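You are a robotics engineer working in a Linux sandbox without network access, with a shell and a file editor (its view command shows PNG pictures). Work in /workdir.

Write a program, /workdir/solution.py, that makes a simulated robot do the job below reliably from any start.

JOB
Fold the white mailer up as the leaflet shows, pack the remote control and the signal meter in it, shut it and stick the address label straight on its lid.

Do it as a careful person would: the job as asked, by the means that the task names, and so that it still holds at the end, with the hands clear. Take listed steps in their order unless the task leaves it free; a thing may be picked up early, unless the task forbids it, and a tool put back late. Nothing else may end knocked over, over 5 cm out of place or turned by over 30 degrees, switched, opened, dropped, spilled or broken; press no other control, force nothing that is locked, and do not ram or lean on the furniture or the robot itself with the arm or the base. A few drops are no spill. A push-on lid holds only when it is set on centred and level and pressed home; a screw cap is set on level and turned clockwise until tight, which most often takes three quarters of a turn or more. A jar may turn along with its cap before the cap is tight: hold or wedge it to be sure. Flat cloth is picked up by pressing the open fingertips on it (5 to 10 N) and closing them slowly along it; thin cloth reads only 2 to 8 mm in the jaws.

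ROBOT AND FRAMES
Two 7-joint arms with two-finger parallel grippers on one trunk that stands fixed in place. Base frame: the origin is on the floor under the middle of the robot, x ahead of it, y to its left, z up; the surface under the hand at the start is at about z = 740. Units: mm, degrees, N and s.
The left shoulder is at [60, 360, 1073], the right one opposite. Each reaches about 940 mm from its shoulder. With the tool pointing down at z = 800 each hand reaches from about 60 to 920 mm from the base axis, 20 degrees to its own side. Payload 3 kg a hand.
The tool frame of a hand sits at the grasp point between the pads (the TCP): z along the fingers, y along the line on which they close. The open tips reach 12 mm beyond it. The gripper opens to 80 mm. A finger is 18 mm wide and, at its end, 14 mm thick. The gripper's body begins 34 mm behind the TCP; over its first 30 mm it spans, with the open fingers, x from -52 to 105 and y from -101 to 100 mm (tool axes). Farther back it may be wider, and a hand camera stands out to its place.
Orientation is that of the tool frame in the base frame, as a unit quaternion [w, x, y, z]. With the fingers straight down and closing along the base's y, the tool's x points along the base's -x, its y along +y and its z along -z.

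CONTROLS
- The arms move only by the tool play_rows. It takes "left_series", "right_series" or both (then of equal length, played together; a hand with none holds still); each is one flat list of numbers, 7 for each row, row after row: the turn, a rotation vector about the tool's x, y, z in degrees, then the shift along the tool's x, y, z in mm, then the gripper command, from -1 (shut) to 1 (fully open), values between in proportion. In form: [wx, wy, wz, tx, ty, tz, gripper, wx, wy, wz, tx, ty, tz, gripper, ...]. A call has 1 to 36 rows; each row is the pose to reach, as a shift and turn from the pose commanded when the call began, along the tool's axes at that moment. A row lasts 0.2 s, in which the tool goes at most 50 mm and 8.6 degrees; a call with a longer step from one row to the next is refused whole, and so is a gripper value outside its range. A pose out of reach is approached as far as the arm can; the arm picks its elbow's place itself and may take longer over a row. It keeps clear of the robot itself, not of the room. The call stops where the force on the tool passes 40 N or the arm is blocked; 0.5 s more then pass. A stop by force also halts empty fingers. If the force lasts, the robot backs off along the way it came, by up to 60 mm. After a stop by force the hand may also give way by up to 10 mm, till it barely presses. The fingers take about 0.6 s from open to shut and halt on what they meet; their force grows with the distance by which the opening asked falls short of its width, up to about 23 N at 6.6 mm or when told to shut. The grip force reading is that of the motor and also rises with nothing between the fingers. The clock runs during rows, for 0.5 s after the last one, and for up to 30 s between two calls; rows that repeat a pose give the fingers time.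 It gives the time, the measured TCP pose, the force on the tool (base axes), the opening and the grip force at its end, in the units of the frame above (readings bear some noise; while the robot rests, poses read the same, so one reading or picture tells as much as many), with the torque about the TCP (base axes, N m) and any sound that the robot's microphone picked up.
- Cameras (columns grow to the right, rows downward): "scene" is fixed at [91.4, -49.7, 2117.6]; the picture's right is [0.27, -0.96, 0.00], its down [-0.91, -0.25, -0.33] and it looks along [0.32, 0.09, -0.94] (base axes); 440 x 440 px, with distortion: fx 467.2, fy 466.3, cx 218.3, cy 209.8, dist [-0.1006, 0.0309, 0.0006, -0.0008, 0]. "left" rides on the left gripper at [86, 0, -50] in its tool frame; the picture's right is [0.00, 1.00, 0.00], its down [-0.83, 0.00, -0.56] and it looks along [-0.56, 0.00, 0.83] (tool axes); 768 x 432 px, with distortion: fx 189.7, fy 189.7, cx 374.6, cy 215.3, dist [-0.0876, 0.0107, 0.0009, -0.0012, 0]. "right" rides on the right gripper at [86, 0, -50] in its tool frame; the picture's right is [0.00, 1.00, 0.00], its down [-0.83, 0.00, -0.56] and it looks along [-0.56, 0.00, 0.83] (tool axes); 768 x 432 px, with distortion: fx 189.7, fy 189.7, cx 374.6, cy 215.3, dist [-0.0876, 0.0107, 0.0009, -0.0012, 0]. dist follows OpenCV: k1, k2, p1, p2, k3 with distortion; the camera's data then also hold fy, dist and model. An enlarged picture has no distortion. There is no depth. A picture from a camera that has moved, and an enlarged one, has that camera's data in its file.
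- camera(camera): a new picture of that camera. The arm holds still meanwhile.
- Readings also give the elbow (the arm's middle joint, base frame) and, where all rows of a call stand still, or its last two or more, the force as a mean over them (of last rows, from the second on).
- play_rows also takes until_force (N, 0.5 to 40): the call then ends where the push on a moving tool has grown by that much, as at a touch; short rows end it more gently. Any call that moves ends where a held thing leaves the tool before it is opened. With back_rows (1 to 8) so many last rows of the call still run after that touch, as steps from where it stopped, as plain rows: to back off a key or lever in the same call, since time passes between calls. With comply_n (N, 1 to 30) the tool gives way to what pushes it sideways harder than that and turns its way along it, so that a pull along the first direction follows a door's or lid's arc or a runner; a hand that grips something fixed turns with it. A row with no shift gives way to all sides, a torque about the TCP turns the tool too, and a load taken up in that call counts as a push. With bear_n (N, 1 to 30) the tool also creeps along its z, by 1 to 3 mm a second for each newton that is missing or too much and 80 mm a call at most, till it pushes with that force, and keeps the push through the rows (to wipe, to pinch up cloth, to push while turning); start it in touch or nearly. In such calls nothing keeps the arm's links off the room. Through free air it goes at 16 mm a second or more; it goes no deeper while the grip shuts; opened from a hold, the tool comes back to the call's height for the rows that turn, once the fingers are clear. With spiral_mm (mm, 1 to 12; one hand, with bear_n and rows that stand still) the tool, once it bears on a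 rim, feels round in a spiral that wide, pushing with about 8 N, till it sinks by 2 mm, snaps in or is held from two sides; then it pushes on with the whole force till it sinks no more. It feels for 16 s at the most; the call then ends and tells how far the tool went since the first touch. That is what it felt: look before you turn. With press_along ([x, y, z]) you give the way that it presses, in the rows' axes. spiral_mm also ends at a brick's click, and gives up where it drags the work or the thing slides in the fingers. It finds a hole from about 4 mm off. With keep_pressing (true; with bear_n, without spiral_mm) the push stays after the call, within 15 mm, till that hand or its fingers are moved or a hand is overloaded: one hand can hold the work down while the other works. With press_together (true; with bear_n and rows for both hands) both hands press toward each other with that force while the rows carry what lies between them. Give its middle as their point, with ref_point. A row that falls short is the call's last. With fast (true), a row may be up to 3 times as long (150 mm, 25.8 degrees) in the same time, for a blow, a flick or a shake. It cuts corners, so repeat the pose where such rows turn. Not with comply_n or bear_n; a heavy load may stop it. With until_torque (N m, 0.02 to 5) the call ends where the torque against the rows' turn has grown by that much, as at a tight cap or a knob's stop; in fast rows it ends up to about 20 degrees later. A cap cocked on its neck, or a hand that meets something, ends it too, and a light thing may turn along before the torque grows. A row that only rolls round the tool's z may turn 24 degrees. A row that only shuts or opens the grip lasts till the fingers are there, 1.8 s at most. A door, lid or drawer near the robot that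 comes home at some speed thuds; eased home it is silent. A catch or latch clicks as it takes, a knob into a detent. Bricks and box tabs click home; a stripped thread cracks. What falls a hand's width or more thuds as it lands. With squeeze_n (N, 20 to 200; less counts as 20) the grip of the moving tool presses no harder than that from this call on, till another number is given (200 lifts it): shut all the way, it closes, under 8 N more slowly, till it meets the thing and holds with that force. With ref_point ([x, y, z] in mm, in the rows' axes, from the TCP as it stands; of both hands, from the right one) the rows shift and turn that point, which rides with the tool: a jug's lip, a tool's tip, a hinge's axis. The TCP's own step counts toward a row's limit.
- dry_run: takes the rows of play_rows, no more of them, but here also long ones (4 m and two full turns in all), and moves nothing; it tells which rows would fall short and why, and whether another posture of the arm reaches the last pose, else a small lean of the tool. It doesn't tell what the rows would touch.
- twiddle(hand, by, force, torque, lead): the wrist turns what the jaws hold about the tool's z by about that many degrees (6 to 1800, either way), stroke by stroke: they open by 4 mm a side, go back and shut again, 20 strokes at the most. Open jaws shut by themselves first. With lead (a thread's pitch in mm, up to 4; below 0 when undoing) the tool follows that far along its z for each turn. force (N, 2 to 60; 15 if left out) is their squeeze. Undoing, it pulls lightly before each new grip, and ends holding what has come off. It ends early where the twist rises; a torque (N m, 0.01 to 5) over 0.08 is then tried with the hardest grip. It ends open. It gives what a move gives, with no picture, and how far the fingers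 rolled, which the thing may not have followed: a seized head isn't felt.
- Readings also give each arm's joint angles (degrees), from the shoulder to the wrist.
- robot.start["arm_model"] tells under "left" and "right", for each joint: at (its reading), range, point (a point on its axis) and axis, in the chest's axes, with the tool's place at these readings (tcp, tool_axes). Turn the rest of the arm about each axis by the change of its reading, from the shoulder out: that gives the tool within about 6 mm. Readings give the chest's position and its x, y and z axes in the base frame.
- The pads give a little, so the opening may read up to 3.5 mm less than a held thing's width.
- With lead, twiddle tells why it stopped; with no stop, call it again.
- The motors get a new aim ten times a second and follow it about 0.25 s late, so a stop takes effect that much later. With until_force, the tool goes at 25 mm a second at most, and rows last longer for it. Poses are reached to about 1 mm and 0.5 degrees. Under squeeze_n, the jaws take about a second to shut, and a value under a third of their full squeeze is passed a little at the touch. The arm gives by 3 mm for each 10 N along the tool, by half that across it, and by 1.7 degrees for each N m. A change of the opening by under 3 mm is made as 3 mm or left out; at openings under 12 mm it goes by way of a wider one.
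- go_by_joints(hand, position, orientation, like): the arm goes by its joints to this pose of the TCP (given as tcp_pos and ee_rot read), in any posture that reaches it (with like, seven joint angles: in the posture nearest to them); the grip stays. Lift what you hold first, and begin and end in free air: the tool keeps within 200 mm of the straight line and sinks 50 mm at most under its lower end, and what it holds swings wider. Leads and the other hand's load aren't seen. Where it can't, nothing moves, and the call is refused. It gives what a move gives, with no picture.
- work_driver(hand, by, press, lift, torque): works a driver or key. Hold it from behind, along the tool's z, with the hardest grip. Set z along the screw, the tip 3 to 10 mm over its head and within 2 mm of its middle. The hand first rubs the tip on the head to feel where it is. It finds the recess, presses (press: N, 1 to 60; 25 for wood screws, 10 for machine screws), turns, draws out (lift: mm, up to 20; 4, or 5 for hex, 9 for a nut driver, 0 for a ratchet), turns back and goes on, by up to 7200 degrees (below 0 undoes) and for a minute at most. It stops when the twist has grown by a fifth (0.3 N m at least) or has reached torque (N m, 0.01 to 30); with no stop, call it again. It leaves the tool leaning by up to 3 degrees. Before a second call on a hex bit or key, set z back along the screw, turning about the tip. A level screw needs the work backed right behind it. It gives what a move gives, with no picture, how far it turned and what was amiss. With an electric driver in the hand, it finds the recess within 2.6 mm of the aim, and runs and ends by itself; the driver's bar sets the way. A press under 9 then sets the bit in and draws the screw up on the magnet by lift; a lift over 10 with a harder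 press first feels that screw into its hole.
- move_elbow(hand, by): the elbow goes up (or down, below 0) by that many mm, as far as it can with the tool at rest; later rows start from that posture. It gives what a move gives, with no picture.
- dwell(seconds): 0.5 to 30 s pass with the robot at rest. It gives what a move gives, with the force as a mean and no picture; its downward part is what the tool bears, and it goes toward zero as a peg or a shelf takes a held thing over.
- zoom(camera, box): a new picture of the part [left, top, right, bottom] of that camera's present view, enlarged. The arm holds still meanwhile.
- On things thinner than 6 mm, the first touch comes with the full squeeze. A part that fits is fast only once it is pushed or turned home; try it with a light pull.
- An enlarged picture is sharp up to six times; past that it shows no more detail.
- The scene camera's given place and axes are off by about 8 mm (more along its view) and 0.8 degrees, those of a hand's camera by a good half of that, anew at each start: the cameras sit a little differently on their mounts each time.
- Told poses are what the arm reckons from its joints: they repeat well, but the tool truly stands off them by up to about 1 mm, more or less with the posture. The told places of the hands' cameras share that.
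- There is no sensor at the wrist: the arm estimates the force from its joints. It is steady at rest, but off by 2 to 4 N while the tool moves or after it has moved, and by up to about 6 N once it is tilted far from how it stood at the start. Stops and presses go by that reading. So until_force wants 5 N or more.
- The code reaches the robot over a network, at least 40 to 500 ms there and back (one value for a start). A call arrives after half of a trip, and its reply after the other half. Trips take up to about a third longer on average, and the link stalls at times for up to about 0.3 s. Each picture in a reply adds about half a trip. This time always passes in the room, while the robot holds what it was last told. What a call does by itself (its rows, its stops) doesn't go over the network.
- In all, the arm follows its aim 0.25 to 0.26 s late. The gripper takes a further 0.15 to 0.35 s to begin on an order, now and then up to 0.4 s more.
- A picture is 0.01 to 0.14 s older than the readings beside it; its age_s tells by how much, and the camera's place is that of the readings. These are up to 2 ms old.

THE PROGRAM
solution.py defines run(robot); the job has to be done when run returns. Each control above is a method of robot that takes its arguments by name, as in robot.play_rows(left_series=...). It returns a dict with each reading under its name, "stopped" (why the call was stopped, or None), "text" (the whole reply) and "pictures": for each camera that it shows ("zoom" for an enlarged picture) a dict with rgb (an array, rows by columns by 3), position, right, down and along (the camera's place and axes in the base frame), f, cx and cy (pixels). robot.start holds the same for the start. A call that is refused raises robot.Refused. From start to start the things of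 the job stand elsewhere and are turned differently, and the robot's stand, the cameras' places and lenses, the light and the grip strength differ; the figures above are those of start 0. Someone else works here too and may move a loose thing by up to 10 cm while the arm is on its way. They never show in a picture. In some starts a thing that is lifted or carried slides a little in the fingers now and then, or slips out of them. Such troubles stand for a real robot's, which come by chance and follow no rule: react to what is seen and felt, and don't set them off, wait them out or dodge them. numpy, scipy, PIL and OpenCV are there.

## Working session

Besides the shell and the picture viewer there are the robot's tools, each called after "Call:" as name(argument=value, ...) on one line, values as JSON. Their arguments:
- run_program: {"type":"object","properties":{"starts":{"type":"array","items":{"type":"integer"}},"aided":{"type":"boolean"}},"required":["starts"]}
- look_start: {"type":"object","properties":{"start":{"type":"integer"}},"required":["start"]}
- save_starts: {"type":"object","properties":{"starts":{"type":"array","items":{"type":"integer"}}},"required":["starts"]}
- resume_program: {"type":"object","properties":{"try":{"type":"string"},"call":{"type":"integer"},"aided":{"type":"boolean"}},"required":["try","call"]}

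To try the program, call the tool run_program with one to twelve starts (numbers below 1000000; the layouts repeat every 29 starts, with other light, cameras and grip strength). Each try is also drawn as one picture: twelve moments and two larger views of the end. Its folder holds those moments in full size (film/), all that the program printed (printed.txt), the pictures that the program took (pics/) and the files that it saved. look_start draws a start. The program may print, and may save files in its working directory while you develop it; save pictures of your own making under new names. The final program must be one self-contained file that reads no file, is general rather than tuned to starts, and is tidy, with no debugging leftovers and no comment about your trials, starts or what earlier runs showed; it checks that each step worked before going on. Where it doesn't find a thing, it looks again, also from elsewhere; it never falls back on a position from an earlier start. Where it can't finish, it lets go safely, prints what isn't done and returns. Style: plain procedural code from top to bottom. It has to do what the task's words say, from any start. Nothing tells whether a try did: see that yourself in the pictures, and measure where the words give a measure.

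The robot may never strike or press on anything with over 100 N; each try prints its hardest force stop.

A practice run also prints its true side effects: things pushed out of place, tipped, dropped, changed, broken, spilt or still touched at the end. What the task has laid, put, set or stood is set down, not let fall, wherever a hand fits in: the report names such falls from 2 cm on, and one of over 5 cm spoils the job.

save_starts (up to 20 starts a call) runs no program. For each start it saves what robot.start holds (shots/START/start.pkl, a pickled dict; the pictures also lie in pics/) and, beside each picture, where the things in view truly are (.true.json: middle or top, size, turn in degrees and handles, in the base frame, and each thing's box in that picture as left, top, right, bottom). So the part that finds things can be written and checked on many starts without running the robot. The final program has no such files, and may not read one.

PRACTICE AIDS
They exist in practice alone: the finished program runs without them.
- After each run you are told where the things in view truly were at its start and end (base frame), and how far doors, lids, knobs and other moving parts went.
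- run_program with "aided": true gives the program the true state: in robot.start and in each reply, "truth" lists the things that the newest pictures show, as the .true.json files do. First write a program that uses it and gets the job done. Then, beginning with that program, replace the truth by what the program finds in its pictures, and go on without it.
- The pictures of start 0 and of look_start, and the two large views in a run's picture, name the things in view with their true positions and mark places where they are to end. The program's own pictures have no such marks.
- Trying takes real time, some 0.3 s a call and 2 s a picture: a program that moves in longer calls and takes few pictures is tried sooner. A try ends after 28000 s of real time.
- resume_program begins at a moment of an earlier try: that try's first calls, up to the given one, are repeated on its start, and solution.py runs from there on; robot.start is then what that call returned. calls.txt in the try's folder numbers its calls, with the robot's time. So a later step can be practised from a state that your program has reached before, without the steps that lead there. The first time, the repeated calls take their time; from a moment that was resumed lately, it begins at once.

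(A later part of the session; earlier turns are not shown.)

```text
truly, parts that move: white mailer right back ear turns from 90 (shut) to 0 (open) degrees: 0 at the start, -39.7 to 148.1 on the way, 89.5 at the end; white mailer right lid wing turns from 90 (shut) to 0 (open) degrees: 0 at the start, 0 to 152.6 on the way, 90.2 at the end; white mailer right outer wall turns from 90 (shut) to 0 (open) degrees: -0 at the start, -0.2 to 90.5 on the way, 89.5 at the end; white mailer right wall top turns from 90 (shut) to 0 (open) degrees: -0 at the start, -0.4 to 85.8 on the way, 85.3 at the end; white mailer right inner wall turns from 90 (shut) to 0 (open) degrees: -0 at the start, -0 to 120.7 on the way, 94 at the end; white mailer back wall turns from 90 (shut) to 0 (open) degrees: -0 at the start, -0 to 149.7 on the way, 91.1 at the end; white mailer lid turns from 90 (shut) to 0 (open) degrees: -0 at the start, -140 to 91.5 on the way, 91.5 at the end; white mailer right front ear turns from 90 (shut) to 0 (open) degrees: -0 at the start, -29 to 143.9 on the way, 89.4 at the end
Trouble: a move was stopped: stopped in row 7 (right hand): the arm was blocked; the commanded pose is now the measured one
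The mailer is folded, packed, shut and labelled.
step 14 calls 535 t 1146.8

start 23: the program ran to its end; ended at 1126 s after 588 calls; force stops 0; side effects: none; picture: runs/092_start23/film.png
truly, at the start (base frame, mm): white mailer middle [449.0, 100.0, 741.0], turned 42.0 degrees; remote control middle [455.0, 452.0, 748.0], turned 10.0 degrees; white mailer inside top [447.0, 103.0, 743.0], turned 42.0 degrees; signal meter middle [573.0, 334.0, 748.0], turned 104.0 degrees; address label middle [389.0, -262.0, 815.0], turned -61.0 degrees; leaflet middle [813.0, -13.0, 873.0], turned -94.0 degrees; white mailer right lid wing middle [421.0, 291.0, 741.0], turned to 0.0 degrees (shut 90.0, open 0.0); white mailer right back ear middle [482.0, 236.0, 741.0], turned to 0.0 degrees (shut 90.0, open 0.0); white mailer right inner wall middle [591.0, 227.0, 741.0], turned to -0.0 degrees (shut 90.0, open 0.0); white mailer right wall top middle [567.0, 206.0, 741.0], turned to -0.0 degrees (shut 90.0, open 0.0); white mailer right outer wall middle [543.0, 184.0, 741.0], turned to -0.0 degrees (shut 90.0, open 0.0); white mailer lid middle [342.0, 220.0, 741.0], turned to -0.0 degrees (shut 90.0, open 0.0); white mailer tuck flap middle [292.0, 276.0, 741.0], turned to -0.0 degrees (shut 90.0, open 0.0); white mailer back wall middle [395.0, 161.0, 741.0], turned to -0.0 degrees (shut 90.0, open 0.0); white mailer front wall middle [503.0, 40.0, 741.0], turned to 0.0 degrees (shut 90.0, open 0.0); label feeder middle [425.0, -242.0, 777.0], turned -61.0 degrees
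truly, at the end (base frame, mm): signal meter middle [472.0, 215.0, 767.0], turned 0.0 degrees; address label middle [389.0, -262.0, 815.0], turned -61.0 degrees; white mailer lid middle [471.0, 218.0, 798.0], turned to 91.5 degrees (shut 90.0, open 0.0); white mailer back wall middle [471.0, 167.0, 771.0], turned to 91.2 degrees (shut 90.0, open 0.0); white mailer left wall top middle [564.0, 218.0, 800.0], turned to 92.1 degrees (shut 90.0, open 0.0); white mailer front wall middle [471.0, 270.0, 771.0], turned to 89.3 degrees (shut 90.0, open 0.0); white mailer tuck flap middle [471.0, 267.0, 770.0], turned to 88.1 degrees (shut 90.0, open 0.0); white mailer left lid wing middle [556.0, 217.0, 777.0], turned to 90.0 degrees (shut 90.0, open 0.0); white mailer left inner wall middle [560.0, 218.0, 772.0], turned to 87.2 degrees (shut 90.0, open 0.0); white mailer left outer wall middle [567.0, 218.0, 771.0], turned to 89.5 degrees (shut 90.0, open 0.0); white mailer right wall top middle [378.0, 218.0, 801.0], turned to 88.6 degrees (shut 90.0, open 0.0); white mailer right lid wing middle [387.0, 216.0, 777.0], turned to 89.9 degrees (shut 90.0, open 0.0); white mailer right inner wall middle [382.0, 218.0, 772.0], turned to 90.7 degrees (shut 90.0, open 0.0); white mailer right outer wall middle [375.0, 218.0, 771.0], turned to 89.5 degrees (shut 90.0, open 0.0); leaflet middle [813.0, -13.0, 873.0], turned -94.0 degrees; label feeder middle [425.0, -242.0, 777.0], turned -61.0 degrees
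truly, parts that move: white mailer right lid wing turns from 90 (shut) to 0 (open) degrees: 0 at the start, 0 to 152.3 on the way, 89.9 at the end; white mailer right back ear turns from 90 (shut) to 0 (open) degrees: 0 at the start, -32.6 to 147.9 on the way, 89.5 at the end; white mailer right inner wall turns from 90 (shut) to 0 (open) degrees: -0 at the start, -0 to 120.9 on the way, 90.7 at the end; white mailer right wall top turns from 90 (shut) to 0 (open) degrees: -0 at the start, -0.4 to 89.6 on the way, 88.6 at the end; white mailer right outer wall turns from 90 (shut) to 0 (open) degrees: -0 at the start, -0 to 90.5 on the way, 89.5 at the end; white mailer lid turns from 90 (shut) to 0 (open) degrees: -0 at the start, -140 to 91.5 on the way, 91.5 at the end; white mailer tuck flap turns from 90 (shut) to 0 (open) degrees: -0 at the start, -0 to 114.5 on the way, 88.1 at the end; white mailer back wall turns from 90 (shut) to 0 (open) degrees: -0 at the start, -0 to 148 on the way, 91.2 at the end
Trouble: it found no way there; nothing moved
Trouble: it found no way there; nothing moved
Trouble: it found no way there; nothing moved
Trouble: it found no way there; nothing moved
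Trouble: laying the label on the lid failed
Not done: labelling it
step 13 calls 588 t 1124.8

start 26: the program ran to its end; ended at 1247 s after 556 calls; force stops 0; side effects: none; picture: runs/092_start26/film.png
truly, at the start (base frame, mm): white mailer middle [448.0, 74.0, 741.0], turned 135.0 degrees; remote control middle [331.0, 466.0, 748.0], turned -35.0 degrees; white mailer inside top [445.0, 72.0, 743.0], turned 135.0 degrees; signal meter middle [471.0, 260.0, 748.0], turned -35.0 degrees; address label middle [602.0, -282.0, 815.0], turned -87.0 degrees; white mailer left back ear middle [473.0, -63.0, 741.0], turned to 0.0 degrees (shut 90.0, open 0.0); white mailer left outer wall middle [536.0, -14.0, 741.0], turned to -0.0 degrees (shut 90.0, open 0.0); white mailer left wall top middle [560.0, -38.0, 741.0], turned to -0.0 degrees (shut 90.0, open 0.0); white mailer left inner wall middle [582.0, -60.0, 741.0], turned to -0.0 degrees (shut 90.0, open 0.0); white mailer left lid wing middle [409.0, -114.0, 741.0], turned to 0.0 degrees (shut 90.0, open 0.0); white mailer back wall middle [390.0, 17.0, 741.0], turned to -0.0 degrees (shut 90.0, open 0.0); white mailer left front ear middle [585.0, 49.0, 741.0], turned to -0.0 degrees (shut 90.0, open 0.0); white mailer lid middle [334.0, -39.0, 741.0], turned to -0.0 degrees (shut 90.0, open 0.0); white mailer front wall middle [505.0, 131.0, 741.0], turned to 0.0 degrees (shut 90.0, open 0.0); white mailer tuck flap middle [281.0, -92.0, 741.0], turned to -0.0 degrees (shut 90.0, open 0.0); white mailer right back ear middle [310.0, 100.0, 741.0], turned to 0.0 degrees (shut 90.0, open 0.0)
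truly, at the end (base frame, mm): signal meter middle [430.0, 20.0, 767.0], turned -1.0 degrees; address label middle [454.0, 17.0, 800.0], turned 0.0 degrees; white mailer lid middle [432.0, 17.0, 798.0], turned to 91.5 degrees (shut 90.0, open 0.0); white mailer back wall middle [432.0, 67.0, 771.0], turned to 91.2 degrees (shut 90.0, open 0.0); white mailer front wall middle [431.0, -36.0, 771.0], turned to 89.3 degrees (shut 90.0, open 0.0); white mailer right wall top middle [524.0, 16.0, 801.0], turned to 87.5 degrees (shut 90.0, open 0.0); white mailer tuck flap middle [431.0, -33.0, 770.0], turned to 88.1 degrees (shut 90.0, open 0.0); white mailer right front ear middle [524.0, -13.0, 770.0], turned to 89.4 degrees (shut 90.0, open 0.0); white mailer right lid wing middle [516.0, 17.0, 777.0], turned to 90.5 degrees (shut 90.0, open 0.0); white mailer right inner wall middle [520.0, 16.0, 772.0], turned to 91.8 degrees (shut 90.0, open 0.0); white mailer left wall top middle [339.0, 16.0, 800.0], turned to 91.7 degrees (shut 90.0, open 0.0); white mailer right outer wall middle [528.0, 16.0, 771.0], turned to 89.5 degrees (shut 90.0, open 0.0); white mailer left front ear middle [339.0, -13.0, 770.0], turned to 89.4 degrees (shut 90.0, open 0.0); white mailer left lid wing middle [347.0, 18.0, 777.0], turned to 90.0 degrees (shut 90.0, open 0.0); white mailer left inner wall middle [343.0, 16.0, 772.0], turned to 87.6 degrees (shut 90.0, open 0.0); white mailer left outer wall middle [335.0, 16.0, 771.0], turned to 89.5 degrees (shut 90.0, open 0.0)
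truly, parts that move: white mailer left back ear turns from 90 (shut) to 0 (open) degrees: 0 at the start, -42.7 to 148.1 on the way, 89.5 at the end; white mailer left outer wall turns from 90 (shut) to 0 (open) degrees: -0 at the start, -0.1 to 90.5 on the way, 89.5 at the end; white mailer left wall top turns from 90 (shut) to 0 (open) degrees: -0 at the start, -0.4 to 94.1 on the way, 91.7 at the end; white mailer left inner wall turns from 90 (shut) to 0 (open) degrees: -0 at the start, -0 to 111 on the way, 87.6 at the end; white mailer left lid wing turns from 90 (shut) to 0 (open) degrees: 0 at the start, 0 to 152 on the way, 90 at the end; white mailer back wall turns from 90 (shut) to 0 (open) degrees: -0 at the start, -0 to 150.4 on the way, 91.2 at the end; white mailer left front ear turns from 90 (shut) to 0 (open) degrees: -0 at the start, -34.6 to 144.3 on the way, 89.4 at the end; white mailer lid turns from 90 (shut) to 0 (open) degrees: -0 at the start, -140 to 91.5 on the way, 91.5 at the end
The mailer is folded, packed, shut and labelled.
step 14 calls 556 t 1244.6

start 10: the program ran to its end; ended at 1218 s after 494 calls; force stops 2, the hardest at 63 N; side effects: none; picture: runs/092_start10/film.png
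truly, at the start (base frame, mm): white mailer middle [600.0, 135.0, 741.0], turned -89.0 degrees; remote control middle [505.0, 563.0, 748.0], turned 176.0 degrees; white mailer inside top [604.0, 135.0, 743.0], turned -89.0 degrees; signal meter middle [684.0, 539.0, 748.0], turned -175.0 degrees; address label middle [661.0, -220.0, 815.0], turned -91.0 degrees; white mailer right front ear middle [523.0, 19.0, 741.0], turned to -0.0 degrees (shut 90.0, open 0.0); white mailer right outer wall middle [603.0, 10.0, 741.0], turned to -0.0 degrees (shut 90.0, open 0.0); white mailer right wall top middle [604.0, -23.0, 741.0], turned to -0.0 degrees (shut 90.0, open 0.0); white mailer right inner wall middle [604.0, -55.0, 741.0], turned to -0.0 degrees (shut 90.0, open 0.0); white mailer front wall middle [519.0, 133.0, 741.0], turned to 0.0 degrees (shut 90.0, open 0.0); white mailer left inner wall middle [595.0, 326.0, 741.0], turned to -0.0 degrees (shut 90.0, open 0.0); white mailer left wall top middle [596.0, 294.0, 741.0], turned to -0.0 degrees (shut 90.0, open 0.0); white mailer left front ear middle [518.0, 248.0, 741.0], turned to -0.0 degrees (shut 90.0, open 0.0); white mailer left outer wall middle [597.0, 261.0, 741.0], turned to -0.0 degrees (shut 90.0, open 0.0); white mailer right back ear middle [682.0, 22.0, 741.0], turned to 0.0 degrees (shut 90.0, open 0.0); white mailer back wall middle [681.0, 137.0, 741.0], turned to -0.0 degrees (shut 90.0, open 0.0)
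truly, at the end (base frame, mm): white mailer middle [510.0, 13.0, 741.0], turned -11.0 degrees; white mailer inside top [511.0, 17.0, 743.0], turned -11.0 degrees; signal meter middle [515.0, 15.0, 767.0], turned -10.0 degrees; address label middle [532.0, 8.0, 800.0], turned -10.0 degrees; white mailer right wall top middle [601.0, -5.0, 801.0], turned to 81.7 degrees (shut 90.0, open 0.0); white mailer lid middle [510.0, 13.0, 798.0], turned to 91.5 degrees (shut 90.0, open 0.0); white mailer back wall middle [520.0, 63.0, 771.0], turned to 91.1 degrees (shut 90.0, open 0.0); white mailer front wall middle [501.0, -38.0, 771.0], turned to 89.3 degrees (shut 90.0, open 0.0); white mailer tuck flap middle [501.0, -35.0, 770.0], turned to 88.1 degrees (shut 90.0, open 0.0); white mailer right lid wing middle [594.0, -2.0, 777.0], turned to 89.0 degrees (shut 90.0, open 0.0); white mailer left wall top middle [419.0, 30.0, 800.0], turned to 92.8 degrees (shut 90.0, open 0.0); white mailer right inner wall middle [598.0, -4.0, 773.0], turned to 97.5 degrees (shut 90.0, open 0.0); white mailer right outer wall middle [605.0, -5.0, 771.0], turned to 89.6 degrees (shut 90.0, open 0.0); white mailer left lid wing middle [428.0, 30.0, 777.0], turned to 90.0 degrees (shut 90.0, open 0.0); white mailer left inner wall middle [423.0, 29.0, 772.0], turned to 86.5 degrees (shut 90.0, open 0.0); white mailer left outer wall middle [416.0, 31.0, 771.0], turned to 89.5 degrees (shut 90.0, open 0.0)
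truly, parts that move: white mailer right front ear turns from 90 (shut) to 0 (open) degrees: -0 at the start, -35.2 to 143.2 on the way, 89.4 at the end; white mailer right outer wall turns from 90 (shut) to 0 (open) degrees: -0 at the start, -0.2 to 90.4 on the way, 89.6 at the end; white mailer right wall top turns from 90 (shut) to 0 (open) degrees: -0 at the start, -0.4 to 82.9 on the way, 81.7 at the end; white mailer right inner wall turns from 90 (shut) to 0 (open) degrees: -0 at the start, -0 to 112 on the way, 97.5 at the end; white mailer front wall turns from 90 (shut) to 0 (open) degrees: 0 at the start, -0.1 to 150.4 on the way, 89.3 at the end; white mailer left inner wall turns from 90 (shut) to 0 (open) degrees: -0 at the start, -0 to 111.6 on the way, 86.5 at the end; white mailer left wall top turns from 90 (shut) to 0 (open) degrees: -0 at the start, -0.4 to 92.9 on the way, 92.8 at the end; white mailer left front ear turns from 90 (shut) to 0 (open) degrees: -0 at the start, -35.2 to 143.6 on the way, 89.4 at the end
Trouble: a move was stopped: stopped in row 11 (left hand): the force on the tool passed its limit at 63 N (the readings are from after the stop); the commanded pose is now the measured one
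The mailer is folded, packed, shut and labelled.
step 14 calls 494 t 1214.6

start 22: the program ran to its end; ended at 684 s after 341 calls; force stops 0; side effects: none; picture: runs/092_start22/film.png
truly, at the start (base frame, mm): white mailer middle [451.0, -65.0, 741.0], turned -82.0 degrees; remote control middle [557.0, 352.0, 748.0], turned -95.0 degrees; white mailer inside top [455.0, -64.0, 743.0], turned -82.0 degrees; signal meter middle [555.0, 186.0, 748.0], turned -90.0 degrees; address label middle [482.0, -362.0, 815.0], turned -114.0 degrees; label feeder middle [519.0, -379.0, 777.0], turned -114.0 degrees; white mailer right back ear middle [545.0, -168.0, 741.0], turned to 0.0 degrees (shut 90.0, open 0.0); white mailer right inner wall middle [477.0, -253.0, 741.0], turned to 0.0 degrees (shut 90.0, open 0.0); white mailer right lid wing middle [625.0, -148.0, 741.0], turned to 0.0 degrees (shut 90.0, open 0.0); white mailer right wall top middle [472.0, -222.0, 741.0], turned to 0.0 degrees (shut 90.0, open 0.0); white mailer right outer wall middle [468.0, -189.0, 741.0], turned to -0.0 degrees (shut 90.0, open 0.0); white mailer back wall middle [532.0, -54.0, 741.0], turned to -0.0 degrees (shut 90.0, open 0.0); white mailer right front ear middle [388.0, -189.0, 741.0], turned to -0.0 degrees (shut 90.0, open 0.0); white mailer lid middle [610.0, -43.0, 741.0], turned to -0.0 degrees (shut 90.0, open 0.0); white mailer left lid wing middle [596.0, 62.0, 741.0], turned to 0.0 degrees (shut 90.0, open 0.0); leaflet middle [816.0, -57.0, 873.0], turned -95.0 degrees
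truly, at the end (base frame, mm): white mailer middle [434.0, 110.0, 742.0], turned -79.0 degrees; remote control middle [558.0, 375.0, 748.0], turned 175.0 degrees; white mailer inside top [438.0, 111.0, 743.0], turned -79.0 degrees; signal meter middle [700.0, 393.0, 748.0], turned -89.0 degrees; white mailer right inner wall middle [469.0, -77.0, 741.0], turned to 0.3 degrees (shut 90.0, open 0.0); white mailer right wall top middle [463.0, -45.0, 742.0], turned to -0.4 degrees (shut 90.0, open 0.0); white mailer right outer wall middle [457.0, -13.0, 742.0], turned to 0.0 degrees (shut 90.0, open 0.0); white mailer left front ear middle [386.0, 198.0, 771.0], turned to 84.7 degrees (shut 90.0, open 0.0); white mailer right front ear middle [421.0, 12.0, 771.0], turned to 85.5 degrees (shut 90.0, open 0.0); white mailer right back ear middle [483.0, 25.0, 772.0], turned to 87.5 degrees (shut 90.0, open 0.0); white mailer left back ear middle [448.0, 208.0, 772.0], turned to 87.4 degrees (shut 90.0, open 0.0); white mailer left outer wall middle [411.0, 234.0, 742.0], turned to 0.8 degrees (shut 90.0, open 0.0); white mailer left lid wing middle [523.0, 213.0, 826.0], turned to 90.0 degrees (shut 90.0, open 0.0); white mailer left wall top middle [405.0, 266.0, 742.0], turned to -0.3 degrees (shut 90.0, open 0.0); white mailer front wall middle [381.0, 101.0, 771.0], turned to 86.4 degrees (shut 90.0, open 0.0); white mailer right lid wing middle [554.0, 47.0, 826.0], turned to 90.8 degrees (shut 90.0, open 0.0)
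truly, parts that move: white mailer right back ear turns from 90 (shut) to 0 (open) degrees: 0 at the start, -47.2 to 146.8 on the way, 87.5 at the end; white mailer right inner wall turns from 90 (shut) to 0 (open) degrees: 0 at the start, 0 to 0.7 on the way, 0.3 at the end; white mailer right lid wing turns from 90 (shut) to 0 (open) degrees: 0 at the start, 0 to 152.9 on the way, 90.8 at the end; white mailer right wall top turns from 90 (shut) to 0 (open) degrees: 0 at the start, -0.5 to 0.2 on the way, -0.4 at the end; white mailer right outer wall turns from 90 (shut) to 0 (open) degrees: -0 at the start, -1.1 to 0.9 on the way, 0 at the end; white mailer back wall turns from 90 (shut) to 0 (open) degrees: -0 at the start, -0 to 151.6 on the way, 83.6 at the end; white mailer right front ear turns from 90 (shut) to 0 (open) degrees: -0 at the start, -33.2 to 143.6 on the way, 85.5 at the end; white mailer lid turns from 90 (shut) to 0 (open) degrees: -0 at the start, -140 to -0 on the way, -78.5 at the end
Trouble: a flap slipped off the finger
Trouble: a flap slipped off the finger
Trouble: the right hand fell short of its aim
Not done: folding the mailer, packing it, shutting it, labelling it
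step 6 calls 341 t 683.8

start 25: the program ran to its end; ended at 1127 s after 572 calls; force stops 1, the hardest at 49 N; side effects: none; picture: runs/092_start25/film.png
truly, at the start (base frame, mm): white mailer middle [383.0, 166.0, 741.0], turned -126.0 degrees; remote control middle [384.0, 361.0, 748.0], turned -180.0 degrees; white mailer inside top [386.0, 164.0, 743.0], turned -126.0 degrees; signal meter middle [460.0, 480.0, 748.0], turned -10.0 degrees; address label middle [614.0, -254.0, 815.0], turned -119.0 degrees; leaflet middle [797.0, 72.0, 873.0], turned -86.0 degrees; white mailer tuck flap middle [575.0, 28.0, 741.0], turned to -0.0 degrees (shut 90.0, open 0.0); white mailer lid middle [513.0, 73.0, 741.0], turned to -0.0 degrees (shut 90.0, open 0.0); white mailer left lid wing middle [575.0, 158.0, 741.0], turned to 0.0 degrees (shut 90.0, open 0.0); white mailer right lid wing middle [451.0, -13.0, 741.0], turned to 0.0 degrees (shut 90.0, open 0.0); label feeder middle [650.0, -274.0, 777.0], turned -119.0 degrees; white mailer left inner wall middle [494.0, 321.0, 741.0], turned to -0.0 degrees (shut 90.0, open 0.0); white mailer left front ear middle [386.0, 306.0, 741.0], turned to -0.0 degrees (shut 90.0, open 0.0); white mailer left wall top middle [476.0, 295.0, 741.0], turned to -0.0 degrees (shut 90.0, open 0.0); white mailer back wall middle [449.0, 119.0, 741.0], turned to -0.0 degrees (shut 90.0, open 0.0); white mailer left outer wall middle [456.0, 268.0, 741.0], turned to -0.0 degrees (shut 90.0, open 0.0)
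truly, at the end (base frame, mm): signal meter middle [445.0, 25.0, 767.0], turned 0.0 degrees; address label middle [471.0, 20.0, 800.0], turned 0.0 degrees; white mailer lid middle [447.0, 21.0, 798.0], turned to 91.5 degrees (shut 90.0, open 0.0); white mailer back wall middle [447.0, 72.0, 771.0], turned to 91.1 degrees (shut 90.0, open 0.0); white mailer right wall top middle [540.0, 21.0, 801.0], turned to 85.9 degrees (shut 90.0, open 0.0); white mailer front wall middle [447.0, -31.0, 771.0], turned to 89.3 degrees (shut 90.0, open 0.0); white mailer tuck flap middle [447.0, -28.0, 770.0], turned to 88.1 degrees (shut 90.0, open 0.0); white mailer right back ear middle [540.0, 49.0, 769.0], turned to 89.5 degrees (shut 90.0, open 0.0); white mailer right lid wing middle [532.0, 22.0, 777.0], turned to 89.6 degrees (shut 90.0, open 0.0); white mailer right inner wall middle [536.0, 21.0, 772.0], turned to 93.4 degrees (shut 90.0, open 0.0); white mailer right outer wall middle [543.0, 21.0, 771.0], turned to 89.5 degrees (shut 90.0, open 0.0); white mailer left wall top middle [354.0, 21.0, 801.0], turned to 90.0 degrees (shut 90.0, open 0.0); white mailer left front ear middle [355.0, -8.0, 770.0], turned to 89.4 degrees (shut 90.0, open 0.0); white mailer left lid wing middle [363.0, 22.0, 777.0], turned to 89.9 degrees (shut 90.0, open 0.0); white mailer left inner wall middle [358.0, 21.0, 772.0], turned to 89.3 degrees (shut 90.0, open 0.0); white mailer left outer wall middle [351.0, 21.0, 771.0], turned to 89.5 degrees (shut 90.0, open 0.0)
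truly, parts that move: white mailer tuck flap turns from 90 (shut) to 0 (open) degrees: -0 at the start, -0 to 112.5 on the way, 88.1 at the end; white mailer lid turns from 90 (shut) to 0 (open) degrees: -0 at the start, -140 to 91.5 on the way, 91.5 at the end; white mailer left lid wing turns from 90 (shut) to 0 (open) degrees: 0 at the start, 0 to 152.7 on the way, 89.9 at the end; white mailer right lid wing turns from 90 (shut) to 0 (open) degrees: 0 at the start, 0 to 151.9 on the way, 89.6 at the end; white mailer left inner wall turns from 90 (shut) to 0 (open) degrees: -0 at the start, -0 to 111.1 on the way, 89.3 at the end; white mailer left front ear turns from 90 (shut) to 0 (open) degrees: -0 at the start, -36.1 to 143.5 on the way, 89.4 at the end; white mailer left wall top turns from 90 (shut) to 0 (open) degrees: -0 at the start, -0.4 to 93.7 on the way, 90 at the end; white mailer back wall turns from 90 (shut) to 0 (open) degrees: -0 at the start, -0 to 151.1 on the way, 91.1 at the end
Trouble: a move was stopped: stopped in row 3 (left hand): the force on the tool passed its limit at 49 N (the readings are from after the stop); the commanded pose is now the measured one
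Trouble: the label is not in the fingers
The mailer is folded, packed, shut and labelled.
step 14 calls 572 t 1126.2

start 9: the program ran to its end; ended at 1290 s after 581 calls; force stops 0; side effects: none; picture: runs/092_start9/film.png
truly, at the start (base frame, mm): white mailer middle [466.0, 72.0, 741.0], turned -150.0 degrees; remote control middle [390.0, 382.0, 748.0], turned -140.0 degrees; white mailer inside top [468.0, 69.0, 743.0], turned -150.0 degrees; signal meter middle [709.0, 356.0, 748.0], turned -154.0 degrees; address label middle [585.0, -319.0, 815.0], turned -55.0 degrees; white mailer tuck flap middle [583.0, -133.0, 741.0], turned to -0.0 degrees (shut 90.0, open 0.0); label feeder middle [619.0, -296.0, 777.0], turned -55.0 degrees; white mailer lid middle [546.0, -67.0, 741.0], turned to -0.0 degrees (shut 90.0, open 0.0); leaflet middle [844.0, -26.0, 873.0], turned -98.0 degrees; white mailer left lid wing middle [638.0, -15.0, 741.0], turned to 0.0 degrees (shut 90.0, open 0.0); white mailer left front ear middle [527.0, 198.0, 741.0], turned to -0.0 degrees (shut 90.0, open 0.0); white mailer right lid wing middle [454.0, -120.0, 741.0], turned to 0.0 degrees (shut 90.0, open 0.0); white mailer left inner wall middle [632.0, 167.0, 741.0], turned to -0.0 degrees (shut 90.0, open 0.0); white mailer back wall middle [507.0, 2.0, 741.0], turned to -0.0 degrees (shut 90.0, open 0.0); white mailer left wall top middle [604.0, 151.0, 741.0], turned to -0.0 degrees (shut 90.0, open 0.0); white mailer left back ear middle [606.0, 60.0, 741.0], turned to 0.0 degrees (shut 90.0, open 0.0)
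truly, at the end (base frame, mm): white mailer inside top [448.0, 30.0, 743.0], turned 0.0 degrees; signal meter middle [447.0, 29.0, 767.0], turned 0.0 degrees; address label middle [470.0, 27.0, 800.0], turned 1.0 degrees; white mailer lid middle [448.0, 27.0, 798.0], turned to 91.5 degrees (shut 90.0, open 0.0); white mailer back wall middle [448.0, 77.0, 771.0], turned to 91.2 degrees (shut 90.0, open 0.0); white mailer right wall top middle [541.0, 27.0, 801.0], turned to 85.7 degrees (shut 90.0, open 0.0); white mailer front wall middle [448.0, -25.0, 771.0], turned to 89.3 degrees (shut 90.0, open 0.0); white mailer tuck flap middle [448.0, -22.0, 770.0], turned to 88.1 degrees (shut 90.0, open 0.0); white mailer right lid wing middle [533.0, 28.0, 777.0], turned to 89.2 degrees (shut 90.0, open 0.0); white mailer right inner wall middle [537.0, 27.0, 772.0], turned to 93.6 degrees (shut 90.0, open 0.0); white mailer right outer wall middle [544.0, 27.0, 771.0], turned to 89.5 degrees (shut 90.0, open 0.0); white mailer left wall top middle [355.0, 26.0, 800.0], turned to 91.4 degrees (shut 90.0, open 0.0); white mailer left front ear middle [355.0, -3.0, 770.0], turned to 89.4 degrees (shut 90.0, open 0.0); white mailer left lid wing middle [363.0, 27.0, 777.0], turned to 89.5 degrees (shut 90.0, open 0.0); white mailer left inner wall middle [359.0, 26.0, 772.0], turned to 87.9 degrees (shut 90.0, open 0.0); white mailer left outer wall middle [352.0, 26.0, 771.0], turned to 89.5 degrees (shut 90.0, open 0.0)
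truly, parts that move: white mailer tuck flap turns from 90 (shut) to 0 (open) degrees: -0 at the start, -0 to 112.6 on the way, 88.1 at the end; white mailer lid turns from 90 (shut) to 0 (open) degrees: -0 at the start, -140 to 91.5 on the way, 91.5 at the end; white mailer left lid wing turns from 90 (shut) to 0 (open) degrees: 0 at the start, 0 to 152.4 on the way, 89.5 at the end; white mailer left front ear turns from 90 (shut) to 0 (open) degrees: -0 at the start, -34.5 to 143.8 on the way, 89.4 at the end; white mailer right lid wing turns from 90 (shut) to 0 (open) degrees: 0 at the start, 0 to 150.4 on the way, 89.2 at the end; white mailer left inner wall turns from 90 (shut) to 0 (open) degrees: -0 at the start, -0 to 110.9 on the way, 87.9 at the end; white mailer back wall turns from 90 (shut) to 0 (open) degrees: -0 at the start, -0 to 150.6 on the way, 91.2 at the end; white mailer left wall top turns from 90 (shut) to 0 (open) degrees: -0 at the start, -0.4 to 93.4 on the way, 91.4 at the end
Trouble: the remote slipped out of the fingers
Trouble: the meter slipped out of the fingers
The mailer is folded, packed, shut and labelled.
step 14 calls 581 t 1288.5

start 14: the program ran to its end; ended at 1274 s after 579 calls; force stops 0; side effects: none; picture: runs/092_start14/film.png
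truly, at the start (base frame, mm): white mailer middle [366.0, -58.0, 741.0], turned -112.0 degrees; remote control middle [393.0, 247.0, 748.0], turned 159.0 degrees; white mailer inside top [370.0, -60.0, 743.0], turned -112.0 degrees; signal meter middle [559.0, 126.0, 748.0], turned -14.0 degrees; address label middle [445.0, -445.0, 815.0], turned -112.0 degrees; label feeder middle [483.0, -460.0, 777.0], turned -112.0 degrees; white mailer right lid wing middle [476.0, -216.0, 741.0], turned to 0.0 degrees (shut 90.0, open 0.0); white mailer right back ear middle [398.0, -195.0, 741.0], turned to 0.0 degrees (shut 90.0, open 0.0); white mailer tuck flap middle [586.0, -146.0, 741.0], turned to -0.0 degrees (shut 90.0, open 0.0); white mailer left inner wall middle [436.0, 119.0, 741.0], turned to -0.0 degrees (shut 90.0, open 0.0); white mailer lid middle [515.0, -118.0, 741.0], turned to -0.0 degrees (shut 90.0, open 0.0); white mailer left wall top middle [425.0, 89.0, 741.0], turned to -0.0 degrees (shut 90.0, open 0.0); white mailer right inner wall middle [296.0, -235.0, 741.0], turned to -0.0 degrees (shut 90.0, open 0.0); white mailer right wall top middle [308.0, -206.0, 741.0], turned to -0.0 degrees (shut 90.0, open 0.0); white mailer left back ear middle [482.0, 19.0, 741.0], turned to 0.0 degrees (shut 90.0, open 0.0); white mailer left outer wall middle [412.0, 58.0, 741.0], turned to -0.0 degrees (shut 90.0, open 0.0)
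truly, at the end (base frame, mm): white mailer middle [447.0, 5.0, 741.0], turned 0.0 degrees; signal meter middle [438.0, 9.0, 767.0], turned -1.0 degrees; address label middle [469.0, 6.0, 800.0], turned 1.0 degrees; white mailer lid middle [447.0, 6.0, 798.0], turned to 91.5 degrees (shut 90.0, open 0.0); white mailer back wall middle [446.0, 56.0, 771.0], turned to 91.1 degrees (shut 90.0, open 0.0); white mailer right wall top middle [540.0, 6.0, 801.0], turned to 88.7 degrees (shut 90.0, open 0.0); white mailer front wall middle [447.0, -47.0, 771.0], turned to 89.3 degrees (shut 90.0, open 0.0); white mailer tuck flap middle [447.0, -44.0, 770.0], turned to 88.1 degrees (shut 90.0, open 0.0); white mailer right lid wing middle [531.0, 7.0, 777.0], turned to 89.9 degrees (shut 90.0, open 0.0); white mailer right inner wall middle [536.0, 6.0, 772.0], turned to 90.6 degrees (shut 90.0, open 0.0); white mailer right outer wall middle [543.0, 6.0, 771.0], turned to 89.5 degrees (shut 90.0, open 0.0); white mailer left wall top middle [354.0, 4.0, 800.0], turned to 91.6 degrees (shut 90.0, open 0.0); white mailer left front ear middle [355.0, -25.0, 770.0], turned to 89.4 degrees (shut 90.0, open 0.0); white mailer left lid wing middle [363.0, 6.0, 777.0], turned to 90.3 degrees (shut 90.0, open 0.0); white mailer left inner wall middle [358.0, 4.0, 772.0], turned to 87.7 degrees (shut 90.0, open 0.0); white mailer left outer wall middle [351.0, 4.0, 771.0], turned to 89.5 degrees (shut 90.0, open 0.0)
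truly, parts that move: white mailer right lid wing turns from 90 (shut) to 0 (open) degrees: 0 at the start, 0 to 152.8 on the way, 89.9 at the end; white mailer right back ear turns from 90 (shut) to 0 (open) degrees: 0 at the start, -48.9 to 147.7 on the way, 89.5 at the end; white mailer tuck flap turns from 90 (shut) to 0 (open) degrees: -0 at the start, -0 to 112.4 on the way, 88.1 at the end; white mailer left inner wall turns from 90 (shut) to 0 (open) degrees: -0 at the start, -0 to 110.8 on the way, 87.7 at the end; white mailer lid turns from 90 (shut) to 0 (open) degrees: -0 at the start, -140 to 91.5 on the way, 91.5 at the end; white mailer left wall top turns from 90 (shut) to 0 (open) degrees: -0 at the start, -0.4 to 94 on the way, 91.6 at the end; white mailer right inner wall turns from 90 (shut) to 0 (open) degrees: -0 at the start, -0 to 112.1 on the way, 90.6 at the end; white mailer right wall top turns from 90 (shut) to 0 (open) degrees: -0 at the start, -0.4 to 88.9 on the way, 88.7 at the end
Trouble: the remote was not between the fingers
The mailer is folded, packed, shut and labelled.
step 14 calls 579 t 1272.2
```

```bash
cd /workdir; cp solution.py /tmp/sol092.py; for s in 6 11 23 10 22 25 9 14; do echo "== $s"; grep -B3 "TROUBLE\|STOP.*limit" runs/092_start$s/log.txt | grep -v "zoom\|camera" | sed 's/ play / /; s/\[ */[/g; s/  */ /g; s/\. / /g; s/\.\]/]/g; s/ \]/]/g; s/ [0-9]*s\]/]/; s/a move was stopped.*measured one//' | cut -c1-210 | head -16; done
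```

```text
== 6
[282] pinch_card:1063 | l [-63.8 -52.5 37.9] F[-1.9 0.7 -0.1] w2.9 q[-24 24 45 160 -7 -3 -65] front=90 box@[-0.6 -1.1 2]-0
[283] feel_table:209 | r [235.5 -29.7 39.6] F[-3.3 -0.9 1.8] w0.0 q[26 15 3 153 -3 12 32] 
[284] feel_table:209 | r [236 -30.3 5.8] F[-2.4 -3.6 2.1] w0.0 q[27 22 2 152 -4 7 33] 
[285] feel_table:210 | r [236.7 -30.6 0.9] F[0.6 -2.3 1.8] w9.4 q[28 22 1 151 -4 6 33] STOP row 6 (right hand): passed its limit at 40 N 
== 11
[183] edge_on:197 | l [-86.2 22.9 39.8] F[0.9 -5 20.5] w2.6 q[-19 22 31 150 28 1 -28] back=150 lid=-140 lbe=-38 rbe=-38
[184] dwel raise_back_wall:1238 | l [-86.2 23 39.6] F[0.9 -4.8 20.7] w2.6 q[-19 22 31 150 28 1 -28] | r [47 -15.1 6.6] F[1.7 -1.4 26.7] w79.9 q[64 41 -10 112 -43 22 104] lbe=-40 rbe=-40
[185] raise_back_wall:1239 | l [-85.8 63.5 68.9] F[1 0.3 1.2] w2.6 q[10 17 4 145 12 7 -8] STOP row 7 (right hand): the arm was blocked; the commanded pose back=97 lid=-88 lw=86 lbe=-20 rbe=-20 box@[-0.4 -5.3 1]
[185] TROUBLE  achieve:1758 raise_back_wall:1239 go:168 move:160
== 23
[538] go_b by_joints:243 | r [-10.5 690 317.3] F[-0.9 -2.6 1.7] w80.1 q[-21 -9 7 127 -2 76 -13] 
[539] REFUSED go_by_joints by_joints:243 it found no way there; nothing moved
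[540] REFUSED go_by_joints by_joints:243 it found no way there; nothing moved
[540] TROUBLE it found no way there; nothing moved achieve:1758 <lambda>:1810 lay_label:1692 take_label:1658 travel:257 by_joints:243 call:1863 call:68 _answer:54
--
[552] go_b by_joints:243 | r [-10.4 690.3 318.5] F[0.2 -2 -1.1] w80.1 q[-19 -9 6 127 -2 77 -13] 
[553] REFUSED go_by_joints by_joints:243 it found no way there; nothing moved
[554] REFUSED go_by_joints by_joints:243 it found no way there; nothing moved
[554] TROUBLE it found no way there; nothing moved achieve:1758 <lambda>:1810 lay_label:1692 take_label:1658 travel:257 by_joints:243 call:1863 call:68 _answer:54
--
[566] go_b by_joints:243 | r [-10.8 690.2 318.7] F[-0.9 -0.9 0.2] w80.1 q[-20 -9 7 127 -2 77 -13] 
[567] REFUSED go_by_joints by_joints:243 it found no way there; nothing moved
[568] REFUSED go_by_joints by_joints:243 it found no way there; nothing moved
[568] TROUBLE it found no way there; nothing moved achieve:1758 <lambda>:1810 lay_label:1692 take_label:1658 travel:257 by_joints:243 call:1863 call:68 _answer:54
--
[580] go_b by_joints:243 | r [-11.1 689.5 317.9] F[-1 -2.9 -0.5] w80.1 q[-20 -9 6 127 -3 77 -13] 
== 10
[309] seat_tab:1327 | l [-95.6 0.9 18.5] F[-0.4 -6.8 27.8] w15.9 q[21 20 -1 149 -8 11 30] li=109
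[310] seat_tab:1327 | l [-95.5 1 18.5] F[-3.7 -6.2 28.3] w15.9 q[21 20 -1 149 -8 11 30] 
[311] seat_tab:1327 | l [-95.8 1.1 18.5] F[-1 -7.4 28.1] w16.3 q[23 20 -3 148 -9 12 32] 
[312] seat_tab:1327 | l [-94.5 2.1 16.1] F[1 -0.4 2.4] w15.2 q[23 21 -3 148 -10 12 32] click STOP row 11 (left hand): passed its limit at 63 N lt=93 li=86 box@[-0.1 -1 2]-0
[312] TROUBLE  achieve:1758 <lambda>:1786 roll_side:1304 seat_tab:1327 go:168 move:160
--
[435] go_b by_joints:243 | r [134.1 -207.8 178.5] F[0.9 -0.4 0.6] w79.9 q[28 9 -14 135 -143 20 -114] 
[436] take_label:1659 | r [139 -207 100.3] F[2.3 -0.3 1.2] w44.0 q[30 21 -13 132 -152 27 -101] 
[437] take_label:1660 | r [170.6 -202.1 77.7] F[0.8 -0.5 0.9] w44.0 q[28 28 -12 125 -153 26 -99] 
[438] persist:174 | r [169.7 -201.9 81.8] F[1.3 -0.8 1] w0.4 q[28 27 -12 126 -153 26 -99] STOP row 8 (right hand): passed its limit at 40 N label@[194.8 -198 83]-80
== 22
[153] edge_on:197 | l [-16 276 5.1] F[1.9 8.9 0] w0.0 q[9 46 5 101 37 28 -99] 
[154] edge_on:197 | l [-16 275.8 5.6] F[2.4 10.9 -0.2] w0.0 q[9 46 5 102 37 28 -99] 
[155] pry_up:1155 | l [-16.3 253.7 41.6] F[0.8 0.8 -0.1] w0.0 q[10 39 5 108 36 29 -98] 
[155] TROUBLE a flap slipped off the finger achieve:1758 crease_tuck:1201 pry_up:1157
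--
[180] edge_on:197 | l [-16.5 275.9 5.5] F[2.2 7.4 1.1] w0.0 q[10 46 4 101 37 28 -100] 
[181] edge_on:197 | l [-16.5 275.7 6.2] F[3 10 1.7] w0.0 q[10 46 5 102 38 28 -100] 
[182] pry_up:1155 | l [-16.7 254 41.6] F[1.5 0.3 -1] w0.0 q[10 39 5 108 37 29 -98] 
[182] TROUBLE a flap slipped off the finger achieve:1758 crease_tuck:1201 pry_up:1157
--
[338] fold_ears:1270 | l [-94.5 -13.3 104] F[2.1 0.5 0.8] w29.8 q[4 21 25 128 164 -33 -125] front=86 lfe=85
[339] lift_off:226 | r [180.7 -2.7 10.9] F[-0.6 1 -2.7] w64.0 q[34 28 2 135 -3 17 -63] 
[340] rise:716 | l [-94.5 -12.8 103.5] F[2.4 0.3 0.5] w29.8 q[4 21 25 128 164 -33 -125] | r [180.2 -2.4 46] F[-1.2 -0.7 -1.7] w64.0 q[33 23 3 136 -3 21 -63] SHORT l row 1 (row 1: joint 5, 6 at its end (1 is at 
[340] TROUBLE the right hand fell short of its aim run:1824 fold_box:1782 achieve:1995 achieve:1761 wrapped:1946 look:752 bring_hands:730 rise:716 move:163
== 25
[362] seat_tab:1327 | l [-95.5 1.5 18.3] F[-1.5 -5.4 25.9] w16.2 q[29 21 -2 148 -5 12 32] li=110
[363] seat_tab:1327 | l [-95.5 1.6 18.2] F[-2.4 -6.2 28.6] w16.2 q[29 21 -2 148 -5 12 32] 
[364] seat_tab:1327 | l [-95.9 1.5 18.3] F[0.1 -2.8 27.5] w16.6 q[31 21 -4 147 -6 12 34] 
[365] seat_tab:1327 | l [-95.3 1.3 15.7] F[3.2 0.2 1.2] w15.1 q[32 22 -4 147 -6 12 34] click STOP row 3 (left hand): passed its limit at 49 N lt=94 li=86
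[365] TROUBLE  achieve:1758 <lambda>:1786 roll_side:1304 seat_tab:1327 go:168 move:160
--
[493] go_b by_joints:243 | l [0.3 33.1 267.6] F[0.6 -0.4 1] w79.9 q[33 -6 5 133 1 52 -52] 
[494] label_in_hand:1679 | l [0.7 33.5 268.1] F[0.7 -0.1 0.8] w79.9 q[33 -6 5 133 1 52 -52] 
[495] TROUBLE the label is not in the fingers achieve:1758 <lambda>:1810 lay_label:1693 wrapped:1946 label_in_hand:1686
== 9
[378] pick_up:1372 | l [-408.4 -35.5 5.8] F[0.9 1.6 0.3] w62.0 q[-9 19 -2 159 15 2 -166] 
[379] pick_up:1374 | l [-408.4 -35.5 5.9] F[0.9 1.8 0] w39.6 q[-10 19 -2 159 15 2 -166] 
[380] carry:1382 | l [-408.2 -35.4 40.3] F[1.5 1 1] w15.2 q[-4 11 -9 161 11 8 -163] STOP row 2 (left hand): the held thing left the tool; the comman remote@[-410.8 -34.6 8]-49
[380] TROUBLE the remote slipped out of the fingers achieve:1758 <lambda>:1793 pack:1434 pick_up:1377 carry:1385
--
[424] pick_up:1372 | l [-310.7 266.7 6.3] F[1.9 1.7 1] w72.0 q[-2 45 3 102 -4 34 -151] 
[425] pick_up:1374 | l [-310.7 266.7 5.7] F[2.4 2 0.8] w49.4 q[-2 45 3 102 -4 34 -151] 
[426] carry:1382 | l [-310.1 266.4 40.1] F[2.8 1.4 -0.4] w31.6 q[-3 40 4 103 -4 36 -151] STOP row 2 (left hand): the held thing left the tool; the comman meter@[-308.4 272.8 8]-57
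[426] TROUBLE the meter slipped out of the fingers achieve:1758 <lambda>:1793 pack:1434 pick_up:1377 carry:1385
== 14
[398] pick_up:1371 | l [-373 -43.4 32.1] F[-0.5 0.4 -1.8] w61.9 q[-19 11 8 165 -20 5 -12] remote@[-448.8 -39.7 8]-107
[399] pick_up:1372 | l [-373.6 -43 6.4] F[0.9 0.5 -0.7] w61.9 q[-11 18 0 163 -23 0 -9] 
[400] pick_up:1374 | l [-373.6 -43.2 6.2] F[1 0.4 -0.7] w0.0 q[-11 18 0 163 -23 0 -9] 
[400] TROUBLE the remote was not between the fingers achieve:1758 <lambda>:1793 pack:1434 pick_up:1375
```

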